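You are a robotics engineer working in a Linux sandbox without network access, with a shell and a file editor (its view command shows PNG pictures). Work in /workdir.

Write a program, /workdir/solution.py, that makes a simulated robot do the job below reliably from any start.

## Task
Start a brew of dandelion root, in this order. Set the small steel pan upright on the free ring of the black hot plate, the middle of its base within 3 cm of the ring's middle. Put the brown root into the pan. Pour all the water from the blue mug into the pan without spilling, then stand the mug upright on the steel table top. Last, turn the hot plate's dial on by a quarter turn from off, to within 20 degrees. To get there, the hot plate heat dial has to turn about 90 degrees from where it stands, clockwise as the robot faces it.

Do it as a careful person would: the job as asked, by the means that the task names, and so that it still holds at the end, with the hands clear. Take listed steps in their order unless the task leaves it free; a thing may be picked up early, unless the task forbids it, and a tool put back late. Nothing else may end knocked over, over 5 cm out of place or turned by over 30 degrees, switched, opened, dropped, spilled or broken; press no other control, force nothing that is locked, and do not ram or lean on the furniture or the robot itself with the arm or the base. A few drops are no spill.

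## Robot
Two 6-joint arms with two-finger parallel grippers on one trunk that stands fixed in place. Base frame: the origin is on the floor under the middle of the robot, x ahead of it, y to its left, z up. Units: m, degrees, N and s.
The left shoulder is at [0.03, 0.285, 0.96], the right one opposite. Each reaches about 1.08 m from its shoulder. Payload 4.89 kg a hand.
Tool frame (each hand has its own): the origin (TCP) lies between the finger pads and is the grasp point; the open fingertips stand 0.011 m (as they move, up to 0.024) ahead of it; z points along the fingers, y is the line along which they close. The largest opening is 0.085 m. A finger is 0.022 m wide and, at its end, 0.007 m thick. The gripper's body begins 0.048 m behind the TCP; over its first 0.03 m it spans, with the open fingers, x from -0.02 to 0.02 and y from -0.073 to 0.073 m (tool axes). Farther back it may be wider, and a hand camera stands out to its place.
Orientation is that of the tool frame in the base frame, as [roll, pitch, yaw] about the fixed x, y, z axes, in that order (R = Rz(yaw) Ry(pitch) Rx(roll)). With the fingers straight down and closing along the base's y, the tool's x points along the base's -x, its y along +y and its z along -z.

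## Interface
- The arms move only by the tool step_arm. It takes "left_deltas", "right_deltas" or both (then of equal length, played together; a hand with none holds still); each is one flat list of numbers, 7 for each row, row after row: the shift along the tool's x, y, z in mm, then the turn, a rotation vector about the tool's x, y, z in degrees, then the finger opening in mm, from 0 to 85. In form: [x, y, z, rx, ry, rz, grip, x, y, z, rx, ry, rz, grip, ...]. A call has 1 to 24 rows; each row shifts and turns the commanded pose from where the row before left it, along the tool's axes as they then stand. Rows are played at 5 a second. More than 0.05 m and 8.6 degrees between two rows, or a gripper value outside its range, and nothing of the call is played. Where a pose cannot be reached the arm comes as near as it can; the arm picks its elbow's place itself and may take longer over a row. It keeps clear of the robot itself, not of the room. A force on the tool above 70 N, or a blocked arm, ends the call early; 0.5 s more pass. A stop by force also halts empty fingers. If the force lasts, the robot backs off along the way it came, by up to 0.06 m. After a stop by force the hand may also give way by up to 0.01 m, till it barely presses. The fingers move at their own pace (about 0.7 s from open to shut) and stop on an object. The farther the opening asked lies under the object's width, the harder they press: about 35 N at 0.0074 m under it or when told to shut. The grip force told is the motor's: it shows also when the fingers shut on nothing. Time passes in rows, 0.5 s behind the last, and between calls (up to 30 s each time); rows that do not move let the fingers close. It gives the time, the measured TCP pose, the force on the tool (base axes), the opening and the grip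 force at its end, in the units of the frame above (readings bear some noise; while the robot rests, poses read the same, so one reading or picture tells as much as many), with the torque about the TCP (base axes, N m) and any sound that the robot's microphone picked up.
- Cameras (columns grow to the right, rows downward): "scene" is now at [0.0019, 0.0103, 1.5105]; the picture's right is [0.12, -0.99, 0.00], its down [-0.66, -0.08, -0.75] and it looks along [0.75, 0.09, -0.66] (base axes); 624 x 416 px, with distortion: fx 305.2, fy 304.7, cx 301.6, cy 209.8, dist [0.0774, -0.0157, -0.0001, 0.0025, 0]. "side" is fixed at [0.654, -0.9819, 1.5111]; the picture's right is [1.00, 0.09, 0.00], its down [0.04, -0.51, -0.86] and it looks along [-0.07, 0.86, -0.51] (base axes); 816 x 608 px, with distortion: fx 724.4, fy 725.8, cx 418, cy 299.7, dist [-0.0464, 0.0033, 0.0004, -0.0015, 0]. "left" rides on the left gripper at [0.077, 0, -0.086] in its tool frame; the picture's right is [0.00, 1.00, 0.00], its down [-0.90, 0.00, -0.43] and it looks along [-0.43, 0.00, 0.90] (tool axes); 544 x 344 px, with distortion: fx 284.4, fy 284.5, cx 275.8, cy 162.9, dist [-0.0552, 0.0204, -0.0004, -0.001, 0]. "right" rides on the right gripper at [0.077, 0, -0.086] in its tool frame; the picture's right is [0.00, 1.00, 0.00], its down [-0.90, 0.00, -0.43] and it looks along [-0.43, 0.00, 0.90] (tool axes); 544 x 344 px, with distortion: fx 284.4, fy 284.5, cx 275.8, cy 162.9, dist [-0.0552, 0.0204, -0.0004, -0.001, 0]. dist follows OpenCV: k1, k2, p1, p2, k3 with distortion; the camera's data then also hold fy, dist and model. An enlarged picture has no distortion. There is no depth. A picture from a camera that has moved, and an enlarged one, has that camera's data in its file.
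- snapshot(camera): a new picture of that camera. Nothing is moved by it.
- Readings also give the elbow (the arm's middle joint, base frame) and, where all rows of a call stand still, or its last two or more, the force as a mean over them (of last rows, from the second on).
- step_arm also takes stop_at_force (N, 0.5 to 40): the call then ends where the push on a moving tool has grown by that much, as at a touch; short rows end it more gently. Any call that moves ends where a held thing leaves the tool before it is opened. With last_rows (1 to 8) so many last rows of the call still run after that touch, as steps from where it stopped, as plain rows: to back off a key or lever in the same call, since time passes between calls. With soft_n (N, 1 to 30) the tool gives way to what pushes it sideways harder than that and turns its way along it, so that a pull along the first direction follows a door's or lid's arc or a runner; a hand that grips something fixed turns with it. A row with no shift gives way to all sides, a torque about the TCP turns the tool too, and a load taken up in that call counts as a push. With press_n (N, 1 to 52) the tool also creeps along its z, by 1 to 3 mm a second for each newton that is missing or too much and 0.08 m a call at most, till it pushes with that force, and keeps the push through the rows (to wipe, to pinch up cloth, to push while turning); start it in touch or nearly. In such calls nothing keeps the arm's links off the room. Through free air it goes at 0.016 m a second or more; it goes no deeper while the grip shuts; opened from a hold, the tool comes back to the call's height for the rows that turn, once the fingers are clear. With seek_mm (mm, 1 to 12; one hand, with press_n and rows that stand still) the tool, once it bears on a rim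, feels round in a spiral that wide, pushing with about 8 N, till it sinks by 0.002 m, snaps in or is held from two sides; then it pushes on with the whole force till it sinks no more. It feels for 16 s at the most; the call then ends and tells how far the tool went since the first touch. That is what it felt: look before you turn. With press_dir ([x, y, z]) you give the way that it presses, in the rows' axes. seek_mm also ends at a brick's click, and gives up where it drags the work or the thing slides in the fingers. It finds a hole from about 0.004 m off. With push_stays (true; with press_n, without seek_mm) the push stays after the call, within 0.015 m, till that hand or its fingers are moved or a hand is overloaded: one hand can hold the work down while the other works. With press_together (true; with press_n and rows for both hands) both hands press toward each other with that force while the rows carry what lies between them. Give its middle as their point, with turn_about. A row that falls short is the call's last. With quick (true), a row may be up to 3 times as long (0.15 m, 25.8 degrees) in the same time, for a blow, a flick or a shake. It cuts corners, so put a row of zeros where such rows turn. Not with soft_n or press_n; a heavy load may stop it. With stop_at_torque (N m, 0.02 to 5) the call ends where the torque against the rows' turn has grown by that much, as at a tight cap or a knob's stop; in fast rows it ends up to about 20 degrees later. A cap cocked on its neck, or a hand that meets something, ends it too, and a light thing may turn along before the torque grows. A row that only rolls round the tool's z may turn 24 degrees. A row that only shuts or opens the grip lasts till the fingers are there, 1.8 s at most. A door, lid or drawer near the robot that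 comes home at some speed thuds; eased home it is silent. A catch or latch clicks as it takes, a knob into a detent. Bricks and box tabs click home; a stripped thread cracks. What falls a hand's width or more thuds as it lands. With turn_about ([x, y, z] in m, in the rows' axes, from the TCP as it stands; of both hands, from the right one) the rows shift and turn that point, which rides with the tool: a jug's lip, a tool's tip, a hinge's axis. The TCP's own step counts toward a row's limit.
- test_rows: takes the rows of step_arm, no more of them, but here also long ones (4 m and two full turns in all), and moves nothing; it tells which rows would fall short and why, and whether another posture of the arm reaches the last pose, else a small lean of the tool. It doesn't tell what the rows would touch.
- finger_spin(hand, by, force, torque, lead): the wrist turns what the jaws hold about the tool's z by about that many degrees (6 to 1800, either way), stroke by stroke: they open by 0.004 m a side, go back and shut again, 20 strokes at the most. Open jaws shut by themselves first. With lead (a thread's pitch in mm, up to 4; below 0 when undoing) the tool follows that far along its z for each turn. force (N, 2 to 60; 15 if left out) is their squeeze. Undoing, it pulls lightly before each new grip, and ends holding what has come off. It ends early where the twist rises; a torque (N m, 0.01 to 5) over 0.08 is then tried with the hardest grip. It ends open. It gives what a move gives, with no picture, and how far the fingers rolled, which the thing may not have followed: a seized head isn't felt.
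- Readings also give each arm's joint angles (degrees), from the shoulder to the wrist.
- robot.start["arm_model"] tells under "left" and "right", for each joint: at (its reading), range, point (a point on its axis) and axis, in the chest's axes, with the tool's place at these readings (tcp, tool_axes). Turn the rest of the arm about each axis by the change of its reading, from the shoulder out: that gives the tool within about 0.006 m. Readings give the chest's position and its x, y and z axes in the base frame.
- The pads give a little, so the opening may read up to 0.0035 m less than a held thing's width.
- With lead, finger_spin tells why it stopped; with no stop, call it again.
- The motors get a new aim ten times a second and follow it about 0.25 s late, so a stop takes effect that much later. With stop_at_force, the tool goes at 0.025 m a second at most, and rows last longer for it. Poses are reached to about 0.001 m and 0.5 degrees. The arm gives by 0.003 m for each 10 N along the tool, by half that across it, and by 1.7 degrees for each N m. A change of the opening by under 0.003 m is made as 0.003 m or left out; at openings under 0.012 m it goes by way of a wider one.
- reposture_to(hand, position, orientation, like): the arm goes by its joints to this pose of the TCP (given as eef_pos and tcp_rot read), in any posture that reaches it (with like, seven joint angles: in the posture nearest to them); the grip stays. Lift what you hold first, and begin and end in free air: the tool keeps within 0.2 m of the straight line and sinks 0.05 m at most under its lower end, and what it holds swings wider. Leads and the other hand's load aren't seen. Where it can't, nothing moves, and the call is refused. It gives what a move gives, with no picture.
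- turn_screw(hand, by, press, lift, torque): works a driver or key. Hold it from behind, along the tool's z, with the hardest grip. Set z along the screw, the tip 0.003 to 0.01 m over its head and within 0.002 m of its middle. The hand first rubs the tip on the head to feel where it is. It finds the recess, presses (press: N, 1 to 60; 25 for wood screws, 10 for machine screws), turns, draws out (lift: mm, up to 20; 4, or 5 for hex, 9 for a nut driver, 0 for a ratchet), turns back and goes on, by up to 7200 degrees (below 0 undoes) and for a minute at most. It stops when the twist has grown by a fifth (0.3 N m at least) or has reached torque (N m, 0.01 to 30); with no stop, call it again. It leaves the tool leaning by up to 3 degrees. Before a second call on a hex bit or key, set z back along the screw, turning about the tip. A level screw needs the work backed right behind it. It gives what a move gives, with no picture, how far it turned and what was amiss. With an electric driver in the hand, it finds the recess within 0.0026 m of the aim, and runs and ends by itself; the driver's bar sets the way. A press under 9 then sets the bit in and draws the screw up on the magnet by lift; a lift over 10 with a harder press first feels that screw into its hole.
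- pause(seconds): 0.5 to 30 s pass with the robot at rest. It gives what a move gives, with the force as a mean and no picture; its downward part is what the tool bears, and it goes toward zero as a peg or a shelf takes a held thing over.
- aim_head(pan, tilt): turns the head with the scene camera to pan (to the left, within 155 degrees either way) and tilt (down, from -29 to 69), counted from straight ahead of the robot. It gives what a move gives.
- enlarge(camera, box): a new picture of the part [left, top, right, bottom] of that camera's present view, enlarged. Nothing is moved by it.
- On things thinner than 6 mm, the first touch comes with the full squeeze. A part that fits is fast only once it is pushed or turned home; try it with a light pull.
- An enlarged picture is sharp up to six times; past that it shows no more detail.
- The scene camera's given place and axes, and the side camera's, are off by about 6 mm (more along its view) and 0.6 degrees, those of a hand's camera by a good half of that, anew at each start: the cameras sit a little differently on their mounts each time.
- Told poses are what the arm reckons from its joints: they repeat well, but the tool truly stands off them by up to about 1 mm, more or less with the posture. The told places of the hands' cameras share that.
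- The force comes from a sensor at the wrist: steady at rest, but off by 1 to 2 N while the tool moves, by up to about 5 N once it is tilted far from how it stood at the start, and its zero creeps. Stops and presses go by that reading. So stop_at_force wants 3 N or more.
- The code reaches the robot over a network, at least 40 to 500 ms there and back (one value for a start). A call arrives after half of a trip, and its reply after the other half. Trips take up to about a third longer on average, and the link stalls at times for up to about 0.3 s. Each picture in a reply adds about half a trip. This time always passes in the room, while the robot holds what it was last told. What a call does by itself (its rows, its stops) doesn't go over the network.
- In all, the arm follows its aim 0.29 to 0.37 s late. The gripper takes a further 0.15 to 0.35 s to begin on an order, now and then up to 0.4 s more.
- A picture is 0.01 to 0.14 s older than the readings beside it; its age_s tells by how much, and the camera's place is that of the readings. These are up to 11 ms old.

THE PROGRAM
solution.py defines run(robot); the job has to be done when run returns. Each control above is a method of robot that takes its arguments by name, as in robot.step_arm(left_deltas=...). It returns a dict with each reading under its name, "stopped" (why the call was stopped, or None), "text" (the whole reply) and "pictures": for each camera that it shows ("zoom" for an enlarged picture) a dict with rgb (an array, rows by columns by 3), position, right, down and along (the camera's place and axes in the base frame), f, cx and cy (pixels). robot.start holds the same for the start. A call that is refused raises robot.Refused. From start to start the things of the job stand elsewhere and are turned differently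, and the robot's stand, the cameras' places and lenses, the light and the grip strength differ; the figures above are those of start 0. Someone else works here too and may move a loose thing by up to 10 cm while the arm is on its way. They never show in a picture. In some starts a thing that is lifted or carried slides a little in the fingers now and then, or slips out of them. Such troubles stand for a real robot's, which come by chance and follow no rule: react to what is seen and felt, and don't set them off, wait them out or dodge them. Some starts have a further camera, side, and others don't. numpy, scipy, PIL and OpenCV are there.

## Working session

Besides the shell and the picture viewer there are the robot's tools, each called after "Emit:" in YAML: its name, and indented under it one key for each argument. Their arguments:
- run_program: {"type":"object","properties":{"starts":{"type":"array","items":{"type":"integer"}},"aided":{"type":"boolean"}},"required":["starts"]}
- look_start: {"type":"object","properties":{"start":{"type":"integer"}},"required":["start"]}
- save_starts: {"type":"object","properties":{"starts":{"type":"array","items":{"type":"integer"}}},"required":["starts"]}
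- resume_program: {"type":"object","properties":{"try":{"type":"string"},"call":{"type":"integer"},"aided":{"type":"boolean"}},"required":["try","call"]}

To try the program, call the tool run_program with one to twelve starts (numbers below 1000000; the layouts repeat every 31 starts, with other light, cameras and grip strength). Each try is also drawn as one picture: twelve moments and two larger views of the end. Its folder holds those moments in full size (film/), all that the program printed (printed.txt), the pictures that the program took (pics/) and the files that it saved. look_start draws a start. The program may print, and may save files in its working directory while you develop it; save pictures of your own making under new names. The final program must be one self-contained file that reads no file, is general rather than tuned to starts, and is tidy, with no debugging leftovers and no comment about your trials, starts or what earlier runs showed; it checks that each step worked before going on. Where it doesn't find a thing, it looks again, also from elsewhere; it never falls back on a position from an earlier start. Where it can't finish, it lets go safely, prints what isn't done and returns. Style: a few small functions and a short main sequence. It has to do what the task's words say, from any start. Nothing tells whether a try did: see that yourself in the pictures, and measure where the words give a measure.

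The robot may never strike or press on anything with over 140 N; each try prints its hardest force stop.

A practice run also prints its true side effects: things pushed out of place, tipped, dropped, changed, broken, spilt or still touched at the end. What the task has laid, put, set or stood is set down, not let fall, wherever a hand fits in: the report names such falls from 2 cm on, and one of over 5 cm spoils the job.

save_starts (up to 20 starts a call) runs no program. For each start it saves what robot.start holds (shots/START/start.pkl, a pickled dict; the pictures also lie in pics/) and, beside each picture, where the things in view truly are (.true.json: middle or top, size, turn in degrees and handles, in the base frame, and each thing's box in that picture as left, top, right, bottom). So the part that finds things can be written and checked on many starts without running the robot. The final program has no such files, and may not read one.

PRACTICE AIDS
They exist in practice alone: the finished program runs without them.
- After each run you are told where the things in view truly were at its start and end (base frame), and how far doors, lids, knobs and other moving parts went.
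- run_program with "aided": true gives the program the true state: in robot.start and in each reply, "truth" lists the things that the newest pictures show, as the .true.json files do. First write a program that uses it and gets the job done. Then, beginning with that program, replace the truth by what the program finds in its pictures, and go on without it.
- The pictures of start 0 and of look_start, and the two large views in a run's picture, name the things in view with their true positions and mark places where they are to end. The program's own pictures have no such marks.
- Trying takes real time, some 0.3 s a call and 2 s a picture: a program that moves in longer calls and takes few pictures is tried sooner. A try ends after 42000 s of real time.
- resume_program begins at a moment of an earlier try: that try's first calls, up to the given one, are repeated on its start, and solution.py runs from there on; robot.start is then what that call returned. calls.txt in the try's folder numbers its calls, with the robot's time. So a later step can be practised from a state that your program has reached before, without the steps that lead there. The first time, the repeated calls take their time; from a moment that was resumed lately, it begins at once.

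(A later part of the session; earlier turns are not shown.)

```bash
cd /workdir; cat dev/p_plan.py
```

```text
# ---------------------------------------------------------------- plans

HANG = 6.5      # a vessel that is pinched by its rim hangs this far off the line of the fingers
HOVER = 0.06    # the hand comes down on a thing from this far above its grasp
POUR_TILT = 115
ROOT_SLOPE = 33  # the root is longer than the pan is wide, so it goes in aslant
CAMERA = shift(0.077, 0, -0.086) @ turn(y=-25.4)  # on the tool, z along its view

Plan = namedtuple("Plan", "score grasp hold path")


def pinches(side, vessel, pose, blocks, leans):
    """The rim pinches within reach, as (ease, grasp, hold): the tool in the vessel's frame, standing and hanging."""
    found, blocks = [], blocks + ball_blocks(pose, vessel.parts)
    open_fingers = np.array([(0, sign * (vessel.opening / 2000 + y), z, 0.011)
                             for y, z in ((0.001, 0.004), (0.016, -0.022)) for sign in (1, -1)])
    for azimuth, wall, lean in product(range(0, 360, 12), (1, -1), leans):
        spot = turn(z=azimuth) @ shift(0.00008 * lean, wall * vessel.wall, vessel.height - 0.022 + 0.00022 * abs(lean))
        tool = aim(0, lean) @ shift(z=-0.005)
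        grasp, hold = spot @ tool, spot @ turn(x=-wall * HANG) @ tool
        score = ease(side, [pose @ grasp, lifted(pose @ hold, 0.03), lifted(pose @ grasp, HOVER)], blocks, open_fingers)
        if score > 0:
            found.append((score * (1 - abs(lean) / 250 - 0.1 * (lean < 0)), grasp, hold))
    return found


def with_route(side, options, start_of, blocks, load_of):
    """Of the best few plans, the one that is best when the way to its path's beginning is counted too."""
    best = None
    for plan in sorted(options, key=first, reverse=True)[:20]:
        if plan.score <= 0 or best and best.score >= 0.7 * plan.score:
            break
        score = plan.score * min(1.0, route(side, start_of(plan), plan.path[0], blocks, load_of(plan))[0] / 0.6)
        if score > (best.score if best else 0):
            best = plan._replace(score=score)
    return best


def dial_pose(dial, angle, out=0.016, up=0.0):
    """The hand over the dial with its fingers on the round body, swung clockwise by `angle`."""
    return dial @ turn(x=angle) @ shift(-out, 0, up) @ aim(0, 15) @ shift(z=-0.014)


def plan_carry(side, vessel, pose, places, blocks):
    """Pinch a vessel and stand it at one of these places, turning it no more than need be."""
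    options, leans = [], (10, 22, 33, 42, 50) + (() if vessel is MUG else (-33, -45))  # the mug's side has to show
    for (score, grasp, hold), place in product(pinches(side, vessel, pose, blocks, leans), places):
        path = [lifted(place @ hold, 0.03), place @ hold]
        score = min(score, ease(side, [path[1], lifted(path[1], HOVER)], blocks))
        twist = abs(grasp[1, 3]) / vessel.wall  # the handle's weight would turn the vessel in the fingers
        options.append(Plan(score * (1 - gap(pose, place)[1] / 900 - twist / 6), grasp, hold, path))
    return with_route(side, options, lambda plan: lifted(pose @ plan.hold, 0.03), blocks,
                      lambda plan: vessel_balls(vessel, plan.hold))


def ring_places(plate):
    """The pan on the ring with its handle out of the way of the later steps."""
    return [plate @ shift(z=PLATE_Z) @ turn(z=a) for a in (-120, -90, -60, 45, 70, 95)]


def table_places(plate):
    """The mug on the stretch of table that the pan has left free."""
    return [plate @ shift(-0.17, 0.28, TABLE_Z) @ turn(z=a) for a in range(0, 360, 20)]


def root_pose(pan, azimuth, aside):
    """The root aslant in the pan, its x toward the lower end."""
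    return pan @ turn(z=azimuth) @ shift(-0.002, aside, 0.047) @ turn(y=ROOT_SLOPE)


def plan_root(side, root, pan, blocks):
    """Grasp the root across its thicker half and lay it off the pan's middle, to leave room for the water."""
    wall = [block(pan @ shift(*spot), (0, 0), (0, 0), (0, PAN.height), 0.006) for spot in circle(0.068, count=24)]
    grasps = []
    for along, facing, lean, tilt in product((0.015, 0.025, 0.035), (0, 180), (-20, -10, 0, 10, 20), (0, 8, -8, 15, -15)):
        tips = 0.0015 + 0.011 * abs(np.sin(np.radians(lean))) + 0.014 * abs(np.sin(np.radians(tilt)))
        grasp = shift(along, 0, tips - 0.007) @ turn(x=tilt) @ aim(facing, lean) @ shift(z=-0.024)
        score = ease(side, [root @ grasp, root @ grasp @ shift(z=-HOVER)], blocks + vessel_blocks(PAN, pan))
        if score > 0:
            liking = min(score, 0.3) - abs(tilt) / 120 - abs(lean) / 200
            grasps += [(liking - flip / 1200, grasp, turn(z=flip) @ turn(x=-tilt) @ grasp) for flip in (0, 180)]
    options = []
    for (liking, grasp, hold), azimuth, aside in product(sorted(grasps, key=first)[::-1], range(0, 360, 30), (0.008, -0.008)):
        laid = root_pose(pan, azimuth, aside) @ hold
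        path = [lifted(laid, 0.085), laid]
        room = ease(side, path, blocks + wall + ball_blocks(pan, PAN.parts[:-1]))
        if room > 0:
            options.append(Plan(0.4 + liking + min(room, 0.4) - gap(root @ grasp, laid)[1] / 1500, grasp, hold, path))
        if len(options) > 120:
            break
    return with_route(side, options, lambda plan: lifted(root @ plan.grasp, 0.03), blocks + vessel_blocks(PAN, pan),
                      lambda plan: root_balls(plan.hold))


def root_balls(hold):
    return np.c_[carry(inv(hold), np.linspace((-0.06, 0, 0), (0.06, 0, 0), 5)), np.full(5, 0.008)]


def spout_over(pan, root, azimuth):
    """Where near the pan's middle a stream toward `azimuth` begins so as to fall beside the root: (room, frame)."""
    frame = pan @ turn(z=azimuth)
    lips = nudges(x=-0.008, y=np.linspace(-0.018, 0.018, 13))
    off_root = np.abs(placed(inv(root) @ frame @ lips, [(0, 0, 0), (0.012, 0, 0), (0.024, 0, 0)])[..., 1]).min(1)
    best = np.argmax(np.minimum(off_root, 0.022) - np.abs(lips[:, 1, 3]) / 2)
    return off_root[best], frame @ lips[best]


def pour_pose(spout, tilt):
    """The mug, x toward its lip, tilted with the lip as low over the pan's rim as the mug's foot allows."""
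    rise = 0.012 + MUG.height * max(0.0, np.cos(np.radians(tilt)))
    return spout @ shift(z=PAN.height + rise) @ turn(y=tilt) @ shift(-MUG.rim, 0, -MUG.height)


def plan_pour(side, mug, pan, root, blocks):
    """Pinch the mug and tip it over a part of its rim that is far from both the fingers and its handle."""
    def path_of(spout, at_lip, tilts):
        poses = [pour_pose(spout, tilt) @ at_lip for tilt in tilts]
        return [lifted(poses[0], 0.01)] + poses

    def rate(room, spout, at_lip):
        return ease(side, path_of(spout, at_lip, (0, 60, POUR_TILT)), around) * min(1.0, 0.6 + 20 * room), spout

    around, pours, options = blocks + vessel_blocks(PAN, pan), {}, []
    spouts = [spout_over(pan, root, azimuth) for azimuth in range(0, 360, 10)]
    for (score, grasp, hold), off in product(pinches(side, MUG, mug, around, (28, 38, 48)), (25, -25, 40, -40, 55, -55)):
        lip = wrap(np.degrees(np.arctan2(grasp[1, 3], grasp[0, 3])) + 180 + off)
        at_lip = turn(z=-lip) @ hold
        key = tuple(at_lip.round(2).flat)
        if key not in pours:
            pours[key] = sorted((rate(*spout, at_lip) for spout in spouts), key=first)[-3:]
        for pour_score, spout in pours[key]:
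            if abs(lip) > 65 and pour_score > 0:
                path = path_of(spout, at_lip, range(0, POUR_TILT + 1, 5))
                liking = 1 - abs(off) / 200 - gap(mug @ hold, path[0])[1] / 900
                options.append(Plan(min(score, pour_score) * liking, grasp, hold, path))
    return with_route(side, options, lambda plan: lifted(mug @ plan.hold, 0.03), around,
                      lambda plan: vessel_balls(MUG, plan.hold))


def plan_stand(side, start, hold, places, blocks):
    """The place where the hand best stands the mug that it holds."""
    def liking(place):
        return ease(side, [place @ hold, lifted(place @ hold, HOVER)], blocks) - gap(start, place @ hold)[1] / 600

    return max(places, key=liking)


def parked(side, aside=0):
    sign = mirror(side)[1]
    return turn(z=-sign * abs(aside) / 2) @ shift(0.3, sign * 0.7, 1.32) @ aim(sign * 30)


def viewpoints(side, start, spot, distance, blocks, facing):
    """The poses from which the hand camera has a free view of a spot; first those near, and looking along `facing`."""
    sight = np.c_[carry(CAMERA, np.linspace((0, 0, 0.1), (0, 0, distance - 0.1), 4)), np.full(4, 0.015)]
    options = []
    for azimuth, slant in product(range(0, 360, 15), (-25, -10, 10, 25, 35, 45, 55, 65)):
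        camera = shift(*spot) @ aim(azimuth, slant) @ shift(z=-distance)
        pose, askew = camera @ inv(CAMERA), np.degrees(np.arccos(np.clip(camera[:3, 2] @ facing, -1, 1)))
        score = ease(side, [pose], blocks, sight)
        if score > 0.4 and askew < 56:
            options.append((score - askew / 90 - (25 - min(slant, 25)) / 200 - gap(start, pose)[1] / 600, pose))
    return [pose for _, pose in sorted(options, key=first, reverse=True)]
```

```bash
cd /workdir; cat dev/p_job.py; cat dev/p_debug.py
```

```text
# ---------------------------------------------------------------- the robot at the table


class Trouble(Exception):
    """A step can't go on as planned."""


def require(condition, otherwise):
    if not condition:
        raise Trouble(otherwise)


class Hand:
    def __init__(self, robot, side):
        self.robot, self.side, self.grip, self.trail = robot, side, 85.0, []
        self.read(robot.start)

    def read(self, reply):
        self.pose = shift(*reply[self.side + "_eef_pos"])
        self.pose[:3, :3] = Rotation.from_euler("xyz", reply[self.side + "_tcp_rot"], degrees=True).as_matrix()
        self.width, self.pressure = reply[self.side + "_grip_width"], reply[self.side + "_finger_force"]
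        return reply["stopped"]

    def play(self, poses, **options):
        """Play these poses as rows; returns why that ended early, if it did."""
        for start in range(0, len(poses), 24):
            chunk, rows = poses[start:start + 24], []
            for a, b in zip([self.pose] + chunk, chunk):
                step = inv(a) @ b
                rows += [*step[:3, 3] * 1000, *Rotation.from_matrix(step[:3, :3]).as_rotvec(degrees=True), self.grip]
            stopped = self.read(self.robot.step_arm(**{self.side + "_deltas": list(map(float, rows))}, **options))
            self.trail += chunk[:1 + int(np.argmin([np.dot(gap(self.pose, pose), (1, 0.002)) for pose in chunk]))]
            if stopped or np.greater(gap(self.pose, chunk[-1]), (0.01, 4)).any():
                return stopped or "it fell short"
        return None

    def move(self, *path, grip=None, step=0.04, twist=7.0):
        self.grip = self.grip if grip is None else grip
        stopped = self.play(between([self.pose, *path], step, twist))
        require(not stopped, f"the arm was stopped: {stopped}")

    def feel(self, goal, force):
        """Go slowly toward the goal; True if that ends at a touch."""
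        return bool(self.play(between([self.pose, goal], step=0.005), stop_at_force=force))

    def squeeze(self, grip, **options):
        self.grip = grip
        self.play([self.pose], **options)

    def view(self, box=None):
        if box:
            return View(self.robot.enlarge(camera=self.side, box=box)["pictures"]["zoom"])
        return View(self.robot.snapshot(camera=self.side)["pictures"][self.side], self.width)


class Bench:
    """The working hand, what it holds, and where things were last seen."""

    def __init__(self, robot):
        self.robot, self.hands = robot, {side: Hand(robot, side) for side in ("left", "right")}
        self.hand = self.idle = self.plate = self.held = self.hold = None
        self.places, self.doubted = {}, {}

    def blocks(self, but=None):
        blocks = [block(np.eye(4), *spans) for spans in TRUNK] + [block(self.plate, *spans) for spans in FURNITURE]
        for vessel in (PAN, MUG):
            if vessel.name in self.places and vessel is not but:
                blocks += vessel_blocks(vessel, self.places[vessel.name])
        return blocks + arm_blocks(self.idle.side, self.idle.pose)

    def go(self, goal, load=NO_LOAD, **manner):
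        score, path = route(self.hand.side, self.hand.pose, goal, self.blocks(but=self.held), load)
        require(score > 0, "there is no free way for the arm")
        self.hand.move(*path[1:], **manner)

    def views(self, spot, distance, facing=(0, 0, -1), count=2, box=None):
        """Views of a spot by the hand camera, each from another side."""
        poses = viewpoints(self.hand.side, self.hand.pose, spot, distance, self.blocks(), facing)
        while poses and count:
            score, path = route(self.hand.side, self.hand.pose, poses[0], self.blocks())
            poses = [pose for pose in poses if gap(pose, path[-1])[1] > (35 if score > 0.5 else 1)]
            if score > 0.5:
                count -= 1
                self.hand.move(*path[1:], grip=85)
                yield self.hand.view(box)

    def sweep(self):
        """Views of the surroundings: by the head, and by the hands where their arms are in its way."""
        for hand in self.hands.values():
            hand.move(parked(hand.side))
        for aside in (0, -35, 35):
            self.robot.aim_head(pan=self.robot.start["head pan, tilt"][0] + aside, tilt=38)
            yield View(self.robot.enlarge(camera="scene", box=[132, 90, 492, 330])["pictures"]["zoom"])
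            for hand in self.hands.values():
                hand.move(parked(hand.side, aside))
                yield hand.view()

    def find_plate(self):
        for view in self.sweep():
            self.plate = find_plate(view)
            if self.plate is not None:
                self.hand, self.idle = list(self.hands.values())[::1 if self.plate[1, 3] > 0 else -1]
                self.idle.move(parked(self.idle.side))
                for near in self.views(carry(self.plate, (-0.03, 0, PLATE_Z)), 0.42):
                    plate = find_plate(near)
                    if plate is not None:
                        self.plate = plate
                        return
                self.go(parked(self.hand.side))
        raise Trouble("I can't find the hot plate")

    def guesses(self, thing):
        """Where a thing may be: where it was last seen, then what shows in wide views of the table."""
        if thing.name in self.places:
            yield self.places[thing.name]
        for x, y in ((-0.12, 0.25), (-0.15, 0.0), (-0.15, 0.5)):
            for view in self.views(carry(self.plate, (x, y, TABLE_Z)), 0.52):
                for other in (PAN, MUG, ROOT):
                    pose = find(view, other, self.plate) if other is thing or other.name not in self.places else None
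                    if pose is not None:
                        self.places[other.name] = pose
                        if other is thing:
                            yield pose

    def locate(self, thing):
        for guess in self.guesses(thing):
            for view in self.views(carry(guess, thing.middle), 0.3):
                pose = find(view, thing, self.plate, guess)
                if pose is not None:
                    self.places[thing.name] = pose
                    return pose
        raise Trouble(f"I can't find the {thing.name}")

    def confirm(self, thing):
        """See that a thing is still where it was, and tell its place, made more exact across the fingers."""
        place, across = self.places[thing.name], self.hand.pose[:3, 1] * (1, 1, 0)
        seen = refit(self.hand.view(), thing, place, x=0.012, y=0.012)
        if seen is not None:
            return shift(*across * (across @ (seen - place)[:3, 3])) @ place
        earlier, self.doubted[thing.name] = self.doubted.get(thing.name, np.eye(4)), place
        require(gap(earlier, place)[0] < 0.01, f"the {thing.name} seems to have been moved")
        return place

    def pinch(self, vessel, plan):
        hand = self.hand
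        self.go(lifted(self.places[vessel.name] @ plan.grasp, HOVER), grip=vessel.opening)
        place = self.confirm(vessel)
        grasp = place @ plan.grasp
        hand.move(lifted(grasp, HOVER - 0.01))
        require(not hand.feel(grasp, 3.5), f"the hand met something on its way down to the {vessel.name}")
        hand.squeeze(0)
        require(hand.width > 0.002, f"the fingers missed the {vessel.name}")
        self.held, self.hold, hand.trail = vessel, plan.hold, [grasp]
        hand.move(lifted(grasp, 0.01), lifted(place @ plan.hold, 0.03), step=0.008, twist=2)

    def check_mug(self):
        """See how the mug lies in the fingers by now; returns its tilt."""
        tool = self.hand.pose
        seen = find_held_mug(self.hand.view(), tool @ inv(self.hold), tool)
        require(seen is not None, "I can't see the mug in the fingers")
        NOTE('mug tilt', np.degrees(np.arccos(seen[2, 2])), 'slid %.3f %.0f' % gap(self.hold, inv(seen) @ tool), self.hand.width)
        self.hold = inv(seen) @ tool
        return np.degrees(np.arccos(seen[2, 2]))

    def carry(self, goal):
        self.go(goal, vessel_balls(self.held, self.hold), step=0.02, twist=4)

    def stand(self, place):
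        """Carry the held vessel over this place, lower it till it bears there, and let go."""
        hand, vessel = self.hand, self.held
        self.carry(lifted(place @ self.hold, 0.045))
        if vessel is MUG:
            self.check_mug()
            hand.move(lifted(place @ self.hold, 0.025), twist=3)
        goal = place @ self.hold
        require(hand.feel(lifted(goal, -0.015), 4.5) and hand.width > 0.002, f"the {vessel.name} didn't come to stand")
        NOTE('stood at', (hand.pose - goal)[:3, 3].round(4), hand.width)
        if hand.pose[2, 3] > goal[2, 3] + 0.007:  # it has slid in the fingers and stands on its edge
            hand.feel(goal, 8)
            NOTE('pressed', (hand.pose - goal)[:3, 3].round(4), hand.width)
        hand.squeeze(vessel.opening)
        self.held, self.places[vessel.name] = None, place
        hand.move(lifted(hand.pose, HOVER), step=0.015)

    def move_vessel(self, vessel, places):
        plan = plan_carry(self.hand.side, vessel, self.places[vessel.name], places, self.blocks(but=vessel))
        require(plan, f"the {vessel.name} is out of reach")
        self.pinch(vessel, plan)
        self.stand(plan.path[-1] @ inv(plan.hold))
        return self.locate(vessel)

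    def let_go(self):
        """Put back what the hand still holds, the way it came, and lift the hand clear."""
        hand = self.hand
        if self.held and hand.width > 0.002:
            back = hand.trail[::-1]
            hand.play(between([hand.pose] + [pose for pose in back if gap(pose, back[-1])[0] > 0.028], 0.02, 4))
            hand.feel(lifted(back[-1], -0.01), 4.5)
        self.held = None
        hand.squeeze(max(hand.grip, 32))
        hand.play(between([hand.pose, lifted(hand.pose, HOVER)], 0.015))


# ---------------------------------------------------------------- the job


def set_pan(bench):
    def off_ring(pan):
        return gap(pan, bench.plate @ shift(z=PLATE_Z))[0]

    require(next(bench.guesses(MUG), None) is not None, "I can't find the mug, which the arm has to keep clear of")
    if off_ring(bench.locate(PAN)) > 0.017:
        require(off_ring(bench.move_vessel(PAN, ring_places(bench.plate))) < 0.017, "the pan stands off the ring")


def root_is_in_pan(bench, looks):
    for view in bench.views(carry(bench.places["pan"], PAN.middle), 0.3, count=looks):
        pan = refit(view, PAN, bench.places["pan"], x=0.012, y=0.012)
        root = None if pan is None else find_root_in_pan(view, pan)
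        if root is not None:
            bench.places["pan"], bench.places["root"] = pan, root
            return True
    return False


def take_root(bench, grasp):
    hand = bench.hand
    bench.go(bench.places["root"] @ grasp @ shift(z=-HOVER), grip=26)
    grasp = bench.confirm(ROOT) @ grasp
    hand.move(grasp @ shift(z=-0.045))
    require(not hand.feel(lifted(grasp, 0.008), 3.5), "the hand met something on its way down to the root")
    hand.feel(lifted(grasp, -0.008), 3)
    NOTE('root touch', (hand.pose - grasp)[2, 3], 'tilt', np.degrees(np.arcsin(grasp[2, 1])))
    hand.move(lifted(hand.pose, 0.001))
    hand.squeeze(6.5)  # a few millimetres under its width: enough to hold it, and too little to break it
    NOTE('root grip', hand.width, hand.pressure)
    require(hand.pressure > 4, "the fingers missed the root")
    bench.held, hand.trail = ROOT, [hand.pose]
    hand.move(lifted(grasp, 0.03), step=0.01)


def add_root(bench):
    set_pan(bench)
    if root_is_in_pan(bench, 1):
        return
    hand = bench.hand
    plan = plan_root(hand.side, bench.locate(ROOT), bench.places["pan"], bench.blocks(but=PAN))
    require(plan, "the root is out of reach")
    take_root(bench, plan.grasp)
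    above, laid = plan.path
    bench.go(above, root_balls(plan.hold), step=0.03)
    bench.confirm(PAN)
    hand.move(lifted(laid, 0.03), step=0.015)
    hand.feel(lifted(laid, -0.02), 3)
    NOTE('laid', (hand.pose - laid)[:3, 3].round(4), hand.width, hand.pressure)
    hand.squeeze(22)
    bench.held = None
    hand.move(above, step=0.015)
    require(root_is_in_pan(bench, 3), "I can't see the root in the pan")


def pour_water(bench):
    def planned(mug):
        return plan_pour(hand.side, mug, bench.places["pan"], bench.places["root"], bench.blocks(but=MUG))

    def as_held(poses):
        return [pose @ inv(plan.hold) @ bench.hold for pose in poses]

    def tip(poses):
        hand.move(*as_held(poses), step=0.008, twist=1.7)
        bench.robot.pause(seconds=2.5)
        return bench.check_mug() > 100

    hand = bench.hand
    set_pan(bench)
    plan = planned(bench.locate(MUG))
    if not plan or plan.score < 0.3:
        plan = planned(bench.move_vessel(MUG, table_places(bench.plate)))
    require(plan, "the mug is out of reach")
    bench.pinch(MUG, plan)
    bench.carry(lifted(plan.path[0], 0.015))
    bench.check_mug()
    around = bench.blocks(but=MUG)
    NOTE('pour ease', plan.score, ease(hand.side, plan.path, around), ease(hand.side, as_held(plan.path), around))
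    require(ease(hand.side, as_held(plan.path), around) > -0.1, "the mug has slid too far in the fingers")
    way_back = list(hand.trail)
    emptied = tip(plan.path) or tip(plan.path[-1:])
    hand.move(*as_held(plan.path[-2::-1]), step=0.02, twist=5.1)
    hand.trail = way_back
    require(emptied, "the mug didn't tip far enough")


def stand_mug(bench):
    if bench.held:
        hand = bench.hand
        bench.stand(plan_stand(hand.side, hand.pose, bench.hold, table_places(bench.plate), bench.blocks(but=MUG)))
    if bench.locate(MUG)[2, 3] > TABLE_Z + 0.01:
        bench.move_vessel(MUG, table_places(bench.plate))


def read_dial(bench):
    """The dial's frame, and how far it has been turned on."""
    expected = bench.plate @ DIAL
    for view in bench.views(carry(expected, (-0.015, 0, 0)), 0.22, expected[:3, 0], 3, [166, 93, 386, 233]):
        dial = find_dial(view, bench.plate)
        if dial is not None:
            moved = inv(expected) @ dial
            NOTE('dial', moved[:3, 3].round(4), np.degrees(np.arctan2(moved[2, 1], moved[1, 1])))
            return expected @ shift(*moved[:3, 3] * 0.6), np.degrees(np.arctan2(moved[2, 1], moved[1, 1]))
    raise Trouble("I can't see the dial")


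def twist_dial(bench, dial, by):
    """Grip the dial and turn it in three strokes, letting the hand settle on its middle before each."""
    hand, angles = bench.hand, np.linspace(-by / 2, by / 2, 19)
    bench.go(dial_pose(dial, angles[0], 0.03, 0.06), grip=48)
    try:
        require(not hand.feel(dial_pose(dial, angles[0], 0.026), 3.5), "the hand met something on its way to the dial")
        require(hand.feel(dial_pose(dial, angles[0], 0.0), 3), "the fingers didn't reach the dial's foot")
        dial = dial @ shift(0.012 + carry(inv(dial), (hand.pose @ shift(z=0.014))[:3, 3])[0])
        hand.move(dial_pose(dial, angles[0]))
        for start in (0, 6, 12):
            hand.squeeze(0, soft_n=3)
            require(hand.width > 0.028, "the fingers missed the dial")
            NOTE('centred', (inv(dial_pose(dial, angles[start])) @ hand.pose)[:3, 3].round(4), gap(dial_pose(dial, angles[start]), hand.pose)[1], hand.width)
            dial = shift(*(hand.pose - dial_pose(dial, angles[start]))[:3, 3]) @ dial
            hand.move(*[dial_pose(dial, angle) for angle in angles[start + 1:start + 7]])
    finally:
        hand.squeeze(48)
        hand.play(between([hand.pose, hand.pose @ shift(z=-HOVER)], 0.015))


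def turn_dial(bench):
    dial, angle = read_dial(bench)
    if abs(angle - 90) > 13:
        twist_dial(bench, dial, 90 if abs(angle) < 13 else 90 - angle)
        require(abs(read_dial(bench)[1] - 90) <= 13, "the dial doesn't stand at a quarter turn")


STEPS = [("set the pan on the ring", set_pan), ("put the root into the pan", add_root), ("pour the water", pour_water),
         ("stand the mug on the table", stand_mug), ("turn the dial", turn_dial)]


def attempt(step, bench, tries=5):
    for left in reversed(range(tries)):
        try:
            return step(bench)
        except (Trouble, bench.robot.Refused) as trouble:
            print(f"{trouble}." + (" I'll try again." if left else ""))
            bench.let_go()
    raise Trouble("that went wrong too often")


def run(robot):
    bench, todo = Bench(robot), list(STEPS)
    try:
        bench.find_plate()
        while todo:
            attempt(todo[0][1], bench)
            todo.pop(0)
        bench.go(parked(bench.hand.side))
    except (Trouble, robot.Refused) as trouble:
        print(f"Stopping, as {trouble}.")
    print("Not done: " + "; ".join(name for name, _ in todo) + "." if todo else "The brew is started.")


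import pickle, sys
def NOTE(*a):
    f=sys._getframe(1); w=[]
    while f and f.f_code.co_name not in ('attempt','run'): w.append(f.f_code.co_name); f=f.f_back
    print('  .',*[round(float(x),4 if abs(x)<0.05 else 2) if isinstance(x,(float,np.floating)) else x for x in a],'@','<'.join([n for n in w if n not in('best_above','find','refit','find_vessel','find_root')][:3]))
_locate=Bench.locate
def _loc(self,thing):
    P=_locate(self,thing); t=next((t for t in self.robot.truth if t['name']=={'pan':'milk pan','mug':'enamel mug','root':'dandelion root'}[thing.name]),None)
    l=inv(self.plate)@P; e=''
    if t:
        dx,dy={'pan':(-0.075,0.003),'mug':(-0.016,0),'root':(0,0)}[thing.name]; d=inv(shift(*t['centre'][:2])@turn(z=t['yaw'])@shift(dx,dy))@P
        e='err %.0f %.0f %.0f'%(d[0,3]*1000,d[1,3]*1000,heading(d))
    print('  = %s %.3f %.3f %.3f %.0f'%(thing.name,*l[:3,3],heading(l)),e); return P
Bench.locate=_loc
class _Spy:
    def __init__(self, robot):
        self.robot, self.start, self.Refused, self.n, self.log, self.last, self.clock = robot, robot.start, robot.Refused, 0, [], {}, 0
        self.widths = {}; self.note(robot.start, 'start')
    def note(self, reply, where):
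        self.truth = reply.get('truth', [])
        for t in reply.get('truth', []):
            if t['name'] in ('milk pan', 'enamel mug', 'dandelion root'):
                key = (*np.round(t['centre'], 3).tolist(), round(t.get('yaw', 0)), round(t.get('tilt', 0)))
                old = self.last.get(t['name'])
                if old and (np.abs(np.subtract(key, old)) > (.002, .002, .002, 2, 2)).any():
                    print('      truth', t['name'], key, 'at', where)
                self.last[t['name']] = key
    def __getattr__(self, name):
        def call(**kw):
            reply = getattr(self.robot, name)(**kw); self.n += 1
            f = sys._getframe(1); where = []
            while f and f.f_code.co_name not in ('attempt', 'run'):
                where.append(f.f_code.co_name); f = f.f_back
            where = '<'.join(where)
            self.note(reply, where)
            if reply.get('stopped') and 'as much as was asked' not in reply['stopped']:
                print('   STOP', self.n, where, reply['stopped'])
            heard = [l for l in reply['text'].split('\n') if l.startswith('heard')]
            if heard: print('   ', self.n, where, heard)
            for cam, p in (reply.get('pictures') or {}).items():
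                if 'truth' in reply: p['truth'] = reply['truth']
                if name in ('snapshot', 'enlarge'):
                    self.log.append(dict(p, rgb=cv2.imencode('.png', p['rgb'])[1].tobytes(), where=where, call=self.n, cam=cam, width=self.widths.get(kw['camera'])))
            self.widths.update({c: reply[c + '_grip_width'] for c in ('left', 'right') if c + '_grip_width' in reply})
            self.clock = reply.get('clock', self.clock)
            return reply
        return call
_run = run
def run(robot):
    spy, out = _Spy(robot), sys.stdout
    sys.stdout = open('debug.txt', 'w')
    try:
        _run(spy)
    finally:
        print('calls', spy.n, 'clock', spy.clock)
        sys.stdout.close(); sys.stdout = out
        print(''.join(l for l in open('debug.txt') if 'again' in l or 'Stopping' in l or 'Not done' in l or 'STOP' in l)[:900], end='')
        pickle.dump(spy.log, open('log.pkl', 'wb'))
```

```bash
cd /workdir; cat dev/p_see.py
```

```text
# ---------------------------------------------------------------- seeing: models of the things are matched to pictures


def blur(image, sigma):
    return cv2.GaussianBlur(image, (0, 0), sigma)


class View:
    """A picture, as the features by which things are told: edges, darkness, blue and brown."""

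    def __init__(self, picture, opening=None):
        self.picture, self.eye = picture, np.array(picture["position"])
        self.axes = np.array([picture["right"], picture["down"], picture["along"]])
        logs = np.log(blur(picture["rgb"].astype("f4"), 0.7) + 25)
        red, green, blue = logs.transpose(2, 0, 1)
        self.dark, self.blue = -logs.mean(2), blue - np.maximum(red, green)
        self.brown = np.minimum(blur(green - blue, 0.8), 3 * blur(red - green, 0.8))
        self.seen = np.pad(np.ones(np.subtract(red.shape, 4), "f4"), 2)
        for sign in (1, -1) if opening is not None else ():
            self.hide_finger(sign, opening / 2)
        down, right = np.gradient(logs, axis=(0, 1))
        slope = np.mean((right + 1j * down) ** 2, axis=2)  # squared, so that light-to-dark counts like dark-to-light
        size = np.sqrt(np.abs(slope))
        edges = slope / (size + 1e-6) / (blur(size, 4) + 0.015)
        self.edges = blur(edges.real, 1.0) + 1j * blur(edges.imag, 1.0)

    def hide_finger(self, sign, aside):
        tool = np.eye(4)
        tool[:3] = np.c_[-self.axes[1], self.axes[0], self.axes[2], self.eye]
        tip = 0.026 - 7 * aside ** 2
        pad = [(x, aside + y, z) for x in (-0.012, 0.012) for y in (-0.001, 0.008) for z in (tip, tip - 0.04)]
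        links = [(x, y, z) for x in (-0.014, 0.014) for y, z in (
            (aside, tip - 0.04), (aside + 0.024, tip - 0.034), (0.07, -0.06), (0.0, -0.062))]
        for corners in (pad, links):
            pixels = self.pixels(carry(tool @ inv(CAMERA), np.multiply(corners, (1, sign, 1))))
            cv2.fillConvexPoly(self.seen, cv2.convexHull(np.c_[pixels.real, pixels.imag].astype("i4")), 0)

    def scale(self, points):
        """Pixels to the metre at these points."""
        return self.picture["f"] / np.maximum((points - self.eye) @ self.axes[2], 0.01)

    def pixels(self, points):
        """Where points show, as column + 1j * row."""
        camera, local = self.picture, (points - self.eye) @ self.axes.T
        x, y = (np.clip(local[..., k] / np.maximum(local[..., 2], 1e-3), -1.5, 1.5) for k in (0, 1))
        (k1, k2, p1, p2, k3), r2 = camera.get("dist", [0] * 5), x * x + y * y
        bulge = 1 + r2 * (k1 + r2 * (k2 + r2 * k3)) + 2 * (p1 * y + p2 * x)
        return (camera["cx"] + camera["f"] * (x * bulge + p2 * r2)
                + 1j * (camera["cy"] + camera.get("fy", camera["f"]) * (y * bulge + p1 * r2)))

    def at(self, image, pixels):
        return image[np.clip(pixels.imag + 0.5, 0, image.shape[0] - 1).astype(int),
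                     np.clip(pixels.real + 0.5, 0, image.shape[1] - 1).astype(int)]

    def spots(self, height, step):
        """The points at this height that show at every so many pixels."""
        rows, columns = np.mgrid[0:self.seen.shape[0]:step, 0:self.seen.shape[1]:step].reshape(2, -1)
        camera = self.picture
        rays = np.c_[columns - camera["cx"], rows - camera["cy"], np.full(len(rows), camera["f"])] @ self.axes
        rays = rays[rays[:, 2] < -0.25 * camera["f"]]
        return self.eye + rays * (height - self.eye[2]) / rays[:, 2:]

    def mean(self, values, pixels):
        """The mean over what isn't hidden, scaled down where much is."""
        seen = self.at(self.seen, pixels)
        return (values * seen).sum(-1) / np.maximum(seen.sum(-1), 0.6 * seen.shape[-1])

    def outline(self, poses, *lines):
        """For each pose, how well the picture's edges follow these lines of a model."""
        traces = [self.pixels(placed(poses, line)) for line in lines]
        middles = np.hstack([(trace[:, 1:] + trace[:, :-1]) / 2 for trace in traces])
        courses = np.hstack([np.diff(trace) for trace in traces]) + 1e-9
        return self.mean(np.minimum(-(self.at(self.edges, middles) * courses.conj() / courses).real, 1.5), middles)

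    def rod(self, feature, poses, line, radii, cap):
        """For each pose, by how much a rod along this line stands out in a feature from what lies on both sides of it."""
        points = placed(poses, line)
        trace = self.pixels(points)
        course, half = np.gradient(trace, axis=1) + 1e-9, radii * self.scale(points)
        across = 1j * course / np.abs(course)
        inside = np.mean([self.at(feature, trace + across * half * k) for k in (-0.6, 0, 0.6)], 0)
        left, right = (self.at(feature, trace + across * (1.15 * half + 2.5) * k) for k in (-1, 1))
        return self.mean(np.clip((inside - np.maximum(left, right)) / cap, -1, 1), trace)


def peaks(score, poses, count, apart=0.012):
    """The best few of these poses that aren't next to a better one."""
    scores = np.concatenate([[]] + [score(poses[k:k + 5000]) for k in range(0, len(poses), 5000)])
    while count and len(poses):
        best, count = poses[scores.argmax()], count - 1
        yield best
        far = np.linalg.norm(poses[:, :3, 3] - best[:3, 3], axis=1) > apart
        poses, scores = poses[far], scores[far]


def refine(score, pose, **reach):
    """The best pose within this reach of the given one, as (score, pose)."""
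    for part in (1, 0.25, 0.08):
        poses = pose @ nudges(**{way: np.linspace(-far, far, 9) * part for way, far in reach.items()})
        scores = score(poses)
        pose = poses[scores.argmax()]
    return scores.max(), pose


def best_above(least, fits):
    score, pose = max(fits, key=first, default=(0, None))
    NOTE('fit', score)
    return pose if score > least else None


def best_heading(score, pose):
    return next(peaks(score, pose @ nudges(yaw=np.arange(0, 360, 2)), 1))


def hoop(radius, z, count=32):
    return circle(radius, z, count)[[*range(count), 0]]


PLATE_TOP = [np.linspace((*a, PLATE_Z), (*b, PLATE_Z), 17) for a, b in (
    ((-0.176, -0.14), (0.143, -0.14)), ((0.143, -0.14), (0.143, 0.14)),
    ((0.143, 0.14), (-0.176, 0.14)), ((-0.176, 0.14), (-0.176, -0.14)))]


def find_plate(view):
    """The hot plate's frame, by the two circles of its ring and the outline of its top."""
    def ring(poses):
        return view.outline(poses, hoop(0.104, PLATE_Z), hoop(0.044, PLATE_Z, 16))

    def whole(poses):
        return np.sqrt(np.maximum(ring(poses), 0) * np.maximum(view.outline(poses, *PLATE_TOP), 0))

    spots = view.spots(PLATE_Z, 2) * (1, 1, 0)
    spots = spots[np.linalg.norm(spots, axis=1) < 1.3]
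    found = [refine(whole, best_heading(whole, refine(ring, pose, x=0.006, y=0.006)[1]), x=0.003, y=0.003, yaw=3)
             for pose in peaks(ring, poses_at(spots), 5)]
    return best_above(0.8, found)


def sides(line, half_widths):
    return [line + np.outer(half_widths, (0, sign, 0)) for sign in (1, -1)]


RIMS = {"pan": hoop(0.0695, 0.07), "mug": hoop(0.0425, 0.078)}
PAN_HANDLE = np.linspace((0.075, 0, 0.055), (0.2, 0, 0.086), 16), np.interp(range(16), (4, 12), (0.0105, 0.015))
ROOT_BENDS = (-1.1, 0, 1.1)
MUG_HANDLE = carry(shift(0.05, 0, 0.045) @ turn(x=90), circle(0.022, count=16)[[4, 3, 2, 1, 0, 15]]), np.full(6, 0.0075)


def find_vessel(view, vessel, spots, guess):
    """A vessel that stands on one of these spots, by its rim and its handle."""
    def rim(poses):
        return view.outline(poses, RIMS[vessel.name])

    def handle(poses):
        if vessel is MUG:
            return 0.4 * view.outline(poses, *sides(*MUG_HANDLE)) + view.rod(view.blue, poses, *MUG_HANDLE, 0.25)
        return 0.6 * (view.outline(poses, *sides(*PAN_HANDLE)) + view.rod(view.dark, poses, *PAN_HANDLE, 0.35).clip(0))

    fits = [refine(rim, pose, x=0.005, y=0.005) for pose in peaks(rim, poses_at(spots), 8)]
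    for rim_score, pose in sorted(fits, key=first, reverse=True):
        pose = best_heading(handle, pose)
        handle_score = handle(pose[None])[0]
        skin = view.at(view.blue, view.pixels(carry(pose, np.r_[circle(MUG.wall, 0.04, 16), MUG_HANDLE[0]])))
        is_blue = np.sort(skin)[-5:].mean() > np.median(view.blue) + 0.14
        if rim_score > 0.7: NOTE(vessel.name, rim_score, handle_score, np.sort(skin)[-5:].mean() - np.median(view.blue))
        if rim_score < (0.72 if handle_score > 0.8 else 0.85) or vessel is MUG and not is_blue:
            continue
        if handle_score > 0.33 or vessel is MUG and guess is None:
            return pose
        if vessel is PAN and guess is not None and gap(pose, guess)[0] < 0.02:  # a black handle over the black plate
            return shift(*(pose - guess)[:3, 3]) @ guess
    return None


def root_likeness(view, poses, bend=0.0):
    along = np.linspace(-0.063, 0.063, 15)
    line, radii = np.c_[along, bend * (along - 0.015) ** 2, 0 * along], 0.005 + 0.043 * along
    brown = view.rod(view.brown, poses, line[6:], radii[6:], 0.25)
    shape = view.outline(poses, *sides(line, radii)) + view.rod(view.dark, poses, line, radii, 0.5)
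    return np.sqrt(np.maximum(brown, 0) * np.maximum(shape, 0))


def find_root(view, poses, least):
    """The root near one of these poses: a tapered, slightly bent rod that is darker and browner than its ground."""
    return best_above(least, [refine(partial(root_likeness, view, bend=bend), pose @ turn(z=flip), x=0.024, y=0.004, yaw=8)
                              for pose in peaks(partial(root_likeness, view), poses, 3, 0.04)
                              for bend in ROOT_BENDS for flip in (0, 180)])


def find_root_in_pan(view, pan):
    lies = product(range(0, 360, 6), np.arange(-0.03, 0.031, 0.003))
    return find_root(view, np.array([root_pose(pan, *lie) for lie in lies]), 0.3)


def footholds(view, plate, height):
    """The places on the table and on the hot plate above which something at this height would show."""
    found = []
    for level in (TABLE_Z, PLATE_Z):
        spots = view.spots(level + height, 2) - (0, 0, height)
        x, y, _ = carry(inv(plate), spots).T
        on_plate, in_oven = (abs(x + 0.0165) < 0.16) & (abs(y) < 0.14), (x > -0.125) & (y > 0.425)
        found.append(spots[(abs(x) < 0.288) & (y > -0.25) & (y < 0.9) & ~in_oven & (on_plate == (level == PLATE_Z))])
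    return np.concatenate(found)


def find(view, thing, plate, guess=None):
    """The pose of a thing on the table or the hot plate, or None. A close look at a guess has to be surer."""
    if thing is not ROOT:
        return find_vessel(view, thing, footholds(view, plate, thing.height), guess)
    spots = footholds(view, plate, 0.007) + (0, 0, 0.007)
    browner = view.at(view.brown - blur(view.brown, 8), view.pixels(spots))
    poses = poses_at(spots[np.argsort(browner)[-400:]])[:, None] @ nudges(yaw=np.arange(0, 360, 10))
    return find_root(view, poses.reshape(-1, 4, 4), 0.5 if guess is None else 0.62)


def silhouette(view, vessel, pose):
    """The lines of a vessel that show from the camera: its rim, the near side of its foot and its two flanks."""
    x, y, _ = carry(inv(pose), view.eye)
    angles = np.arctan2(y, x) + np.arccos(min(vessel.wall / np.hypot(x, y), 1)) * np.linspace(-1, 1, 13)
    foot = np.c_[vessel.wall * np.cos(angles), vessel.wall * np.sin(angles), np.full(13, 0.003)]
    flanks = [np.linspace(end, end + (0, 0, vessel.height - 0.01), 9) for end in foot[[0, -1]]]
    return [RIMS[vessel.name], foot * (0.97, 0.97, 1)] + flanks


def refit(view, thing, pose, **reach):
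    """The pose of a thing that is expected within this reach of the given one, or None."""
    if thing is ROOT:
        return best_above(0.35, [refine(partial(root_likeness, view, bend=bend), pose, **reach) for bend in ROOT_BENDS])
    lines = silhouette(view, thing, pose)
    return best_above(0.4, [refine(lambda poses: view.outline(poses, *lines), pose, **reach)])


def facing(point, poses):
    """These poses of a round thing, each turned about its own z to have x toward a point."""
    x, y, _ = np.einsum("nij,ni->jn", poses[:, :3, :3], point - poses[:, :3, 3])
    return poses @ nudges(yaw=np.degrees(np.arctan2(y, x)))


def find_held_mug(view, mug, tool):
    """The mug in the fingers, where it may have slid and turned from this pose: by its outline and its blue side."""
    rim, foot, *flanks = silhouette(view, MUG, facing(view.eye, mug[None])[0])
    blue, grip = np.clip(view.blue - np.median(view.blue[view.seen == 0]), 0, 0.2) / 0.2, tool @ shift(z=0.01)

    def blueness(poses, out):
        border = [foot - (0, 0, out), foot + (0, 0, 0.07 + out), np.concatenate(flanks) * (1 + np.array([out, out, 0]) / MUG.wall)]
        pixels = view.pixels(placed(poses, np.concatenate(border)))
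        return view.mean(view.at(blue, pixels), pixels)

    def likeness(poses):
        poses = facing(view.eye, poses)
        contrast = np.mean([blueness(poses, -out) - blueness(poses, out) for out in (0.002, 0.006, 0.015)], 0)
        return contrast + 0.5 * view.outline(poses, rim, foot, *flanks)

    random, middle, spread = np.random.default_rng(0), np.zeros(6), np.diag(np.square([0.008, 0.001, 0.012, 8, 14, 6]))
    for _ in range(14):
        slides = random.multivariate_normal(middle, spread, 1200)
        poses = grip @ poses_at(slides[:, :3], slides[:, 3:]) @ inv(grip) @ mug
        scores = likeness(poses)
        best = slides[np.argsort(scores)[-60:]]
        middle, spread = best.mean(0), 1.4 * np.cov(best.T)
    seen = poses[scores.argmax()]
    return best_above(0.6, [(scores.max(), seen @ turn(z=-heading(inv(mug) @ seen)))])


def find_dial(view, plate):
    """The dial, turned about its x as its bar stands, or None."""
    face = carry(shift(-0.014) @ turn(y=90), hoop(0.0155, 0))
    bar = sides(np.linspace((-0.023, 0, -0.014), (-0.023, 0, 0.014), 17), np.full(17, 0.0038))

    def likeness(poses):
        return (view.outline(poses, face) + view.outline(poses, *bar)) / 2

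    shifts = np.arange(-0.012, 0.0121, 0.0008)
    poses = plate @ DIAL @ nudges(y=shifts, z=shifts, roll=np.arange(-40, 140, 5))
    return best_above(0.45, [refine(likeness, pose, y=0.001, z=0.001, roll=6) for pose in peaks(likeness, poses, 3, 0.002)])
```

```bash
cd /workdir; cat runs/036_start51/debug.txt | head -60; ls runs/036_start51 runs/036_start51/film; head -40 runs/036_start51/calls.txt | cut -c1-220; cat dev/dbg.sh
```

```text
  . fit 1.27 @ find_plate<find_plate
  . fit 1.39 @ find_plate<find_plate
  . pan 0.96 0.85 0.0204 @ guesses<set_pan
  . mug 1.14 0.96 0.31 @ guesses<set_pan
  . pan 0.91 1.01 0.05 @ locate<_loc<set_pan
  = pan 0.109 0.259 0.900 179 err -8 -3 0
  . fit 1.12 @ confirm<pinch<move_vessel
      truth milk pan (0.856, 0.07, 0.95, 171, 1) at play<squeeze<pinch<move_vessel<set_pan
      truth milk pan (0.855, 0.067, 0.977, 172, 1) at play<move<pinch<move_vessel<set_pan
      truth milk pan (0.789, 0.034, 0.941, 161, 44) at play<move<go<carry<stand<move_vessel<set_pan
   STOP 19 play<move<go<carry<stand<move_vessel<set_pan stopped in row 19 (right hand): the held thing left the tool; the commanded pose is now the measured one
the arm was stopped: stopped in row 19 (right hand): the held thing left the tool; the commanded pose is now the measured one. I'll try again.
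  . pan 0.9 0.17 0.048 @ locate<_loc<set_pan
  . pan 0.82 0.61 0.0347 @ locate<_loc<set_pan
  . pan 0.8 0.19 0.05 @ locate<_loc<set_pan
  . pan 0.8 0.61 0.0328 @ locate<_loc<set_pan
  . pan 0.76 0.65 0.0354 @ locate<_loc<set_pan
  . fit 1.06 @ guesses<locate<_loc
  . pan 0.89 0.08 0.0249 @ guesses<locate<_loc
  . pan 0.81 0.11 0.0249 @ guesses<locate<_loc
  . pan 0.74 0.15 0.022 @ guesses<locate<_loc
  . pan 0.87 0.24 0.07 @ guesses<locate<_loc
  . pan 0.76 0.2 0.07 @ guesses<locate<_loc
  . pan 0.83 0.61 0.0127 @ guesses<locate<_loc
I can't find the pan. I'll try again.
  . pan 0.85 0.22 0.033 @ guesses<locate<_loc
  . pan 0.78 0.48 0.0381 @ guesses<locate<_loc
  . pan 0.78 0.35 0.0304 @ guesses<locate<_loc
  . pan 0.77 0.5 0.0368 @ guesses<locate<_loc
  . pan 0.74 0.37 0.0293 @ guesses<locate<_loc
  . pan 0.85 0.76 0.0163 @ guesses<locate<_loc
I can't find the pan. I'll try again.
  . pan 0.89 0.23 0.026 @ guesses<locate<_loc
  . pan 0.81 0.45 0.0335 @ guesses<locate<_loc
  . pan 0.77 0.46 0.0335 @ guesses<locate<_loc
  . pan 0.76 0.4 0.0297 @ guesses<locate<_loc
  . pan 0.73 0.4 0.031 @ guesses<locate<_loc
  . pan 0.7 0.51 0.023 @ guesses<locate<_loc
  . pan 0.88 0.7 0.0112 @ guesses<locate<_loc
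  . pan 0.75 0.8 -0.0003 @ locate<_loc<set_pan
  . pan 0.73 0.48 0.0004 @ locate<_loc<set_pan
  . pan 0.7 0.23 0.0096 @ locate<_loc<set_pan
I can't find the pan. I'll try again.
  . pan 0.75 0.49 0.0284 @ guesses<locate<_loc
  . pan 0.71 0.29 0.0439 @ guesses<locate<_loc
  . pan 0.7 0.23 0.0473 @ guesses<locate<_loc
  . pan 0.91 0.28 0.05 @ guesses<locate<_loc
  . pan 0.88 0.22 0.06 @ guesses<locate<_loc
  . pan 0.76 0.51 0.0297 @ guesses<locate<_loc
  . pan 0.75 0.73 0.0292 @ guesses<locate<_loc
I can't find the pan.
Stopping, as that went wrong too often.
Not done: set the pan on the ring; put the root into the pan; pour the water; stand the mug on the table; turn the dial.
calls 101 clock 196.5
runs/036_start51:
calls.txt
debug.txt
film
film.png
log.pkl
pics
printed.txt
solution.py

runs/036_start51/film:
00_0s.png
01_15s.png
02_34s.png
03_48s.png
04_67s.png
05_78s.png
06_102s.png
07_114s.png
08_138s.png
09_157s.png
10_186s.png
11_197s.png
1 3.8 s step_arm
2 7.5 s step_arm
3 8.7 s aim_head
4 8.9 s enlarge
5 10.5 s step_arm
6 14.8 s step_arm
7 15.0 s snapshot
8 17.5 s step_arm
9 17.7 s snapshot
10 20.5 s step_arm
11 20.7 s snapshot
12 27.8 s step_arm
13 29.3 s step_arm
14 29.5 s snapshot
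15 30.7 s step_arm
16 33.8 s step_arm
17 35.4 s step_arm
18 37.5 s step_arm
19 42.2 s step_arm
20 43.7 s step_arm
21 45.6 s step_arm
22 48.1 s step_arm
23 48.3 s snapshot
24 53.8 s step_arm
25 54.0 s snapshot
26 56.6 s step_arm
27 56.8 s snapshot
28 59.6 s step_arm
29 59.8 s snapshot
30 62.5 s step_arm
31 62.7 s snapshot
32 66.6 s step_arm
33 66.8 s snapshot
34 72.6 s step_arm
35 72.8 s snapshot
36 75.0 s step_arm
37 75.2 s snapshot
38 76.5 s step_arm
39 78.5 s step_arm
40 80.8 s step_arm
grep -v "truth" /workdir/runs/$1/debug.txt | grep -v "@ guesses" | grep -v centred | sed 's/^ *//; s/^\. //; s/ *fit / /; s/<[a-z_<]*$//' | tr '\n' ';' | cut -c1-${2:-2500}; echo
```

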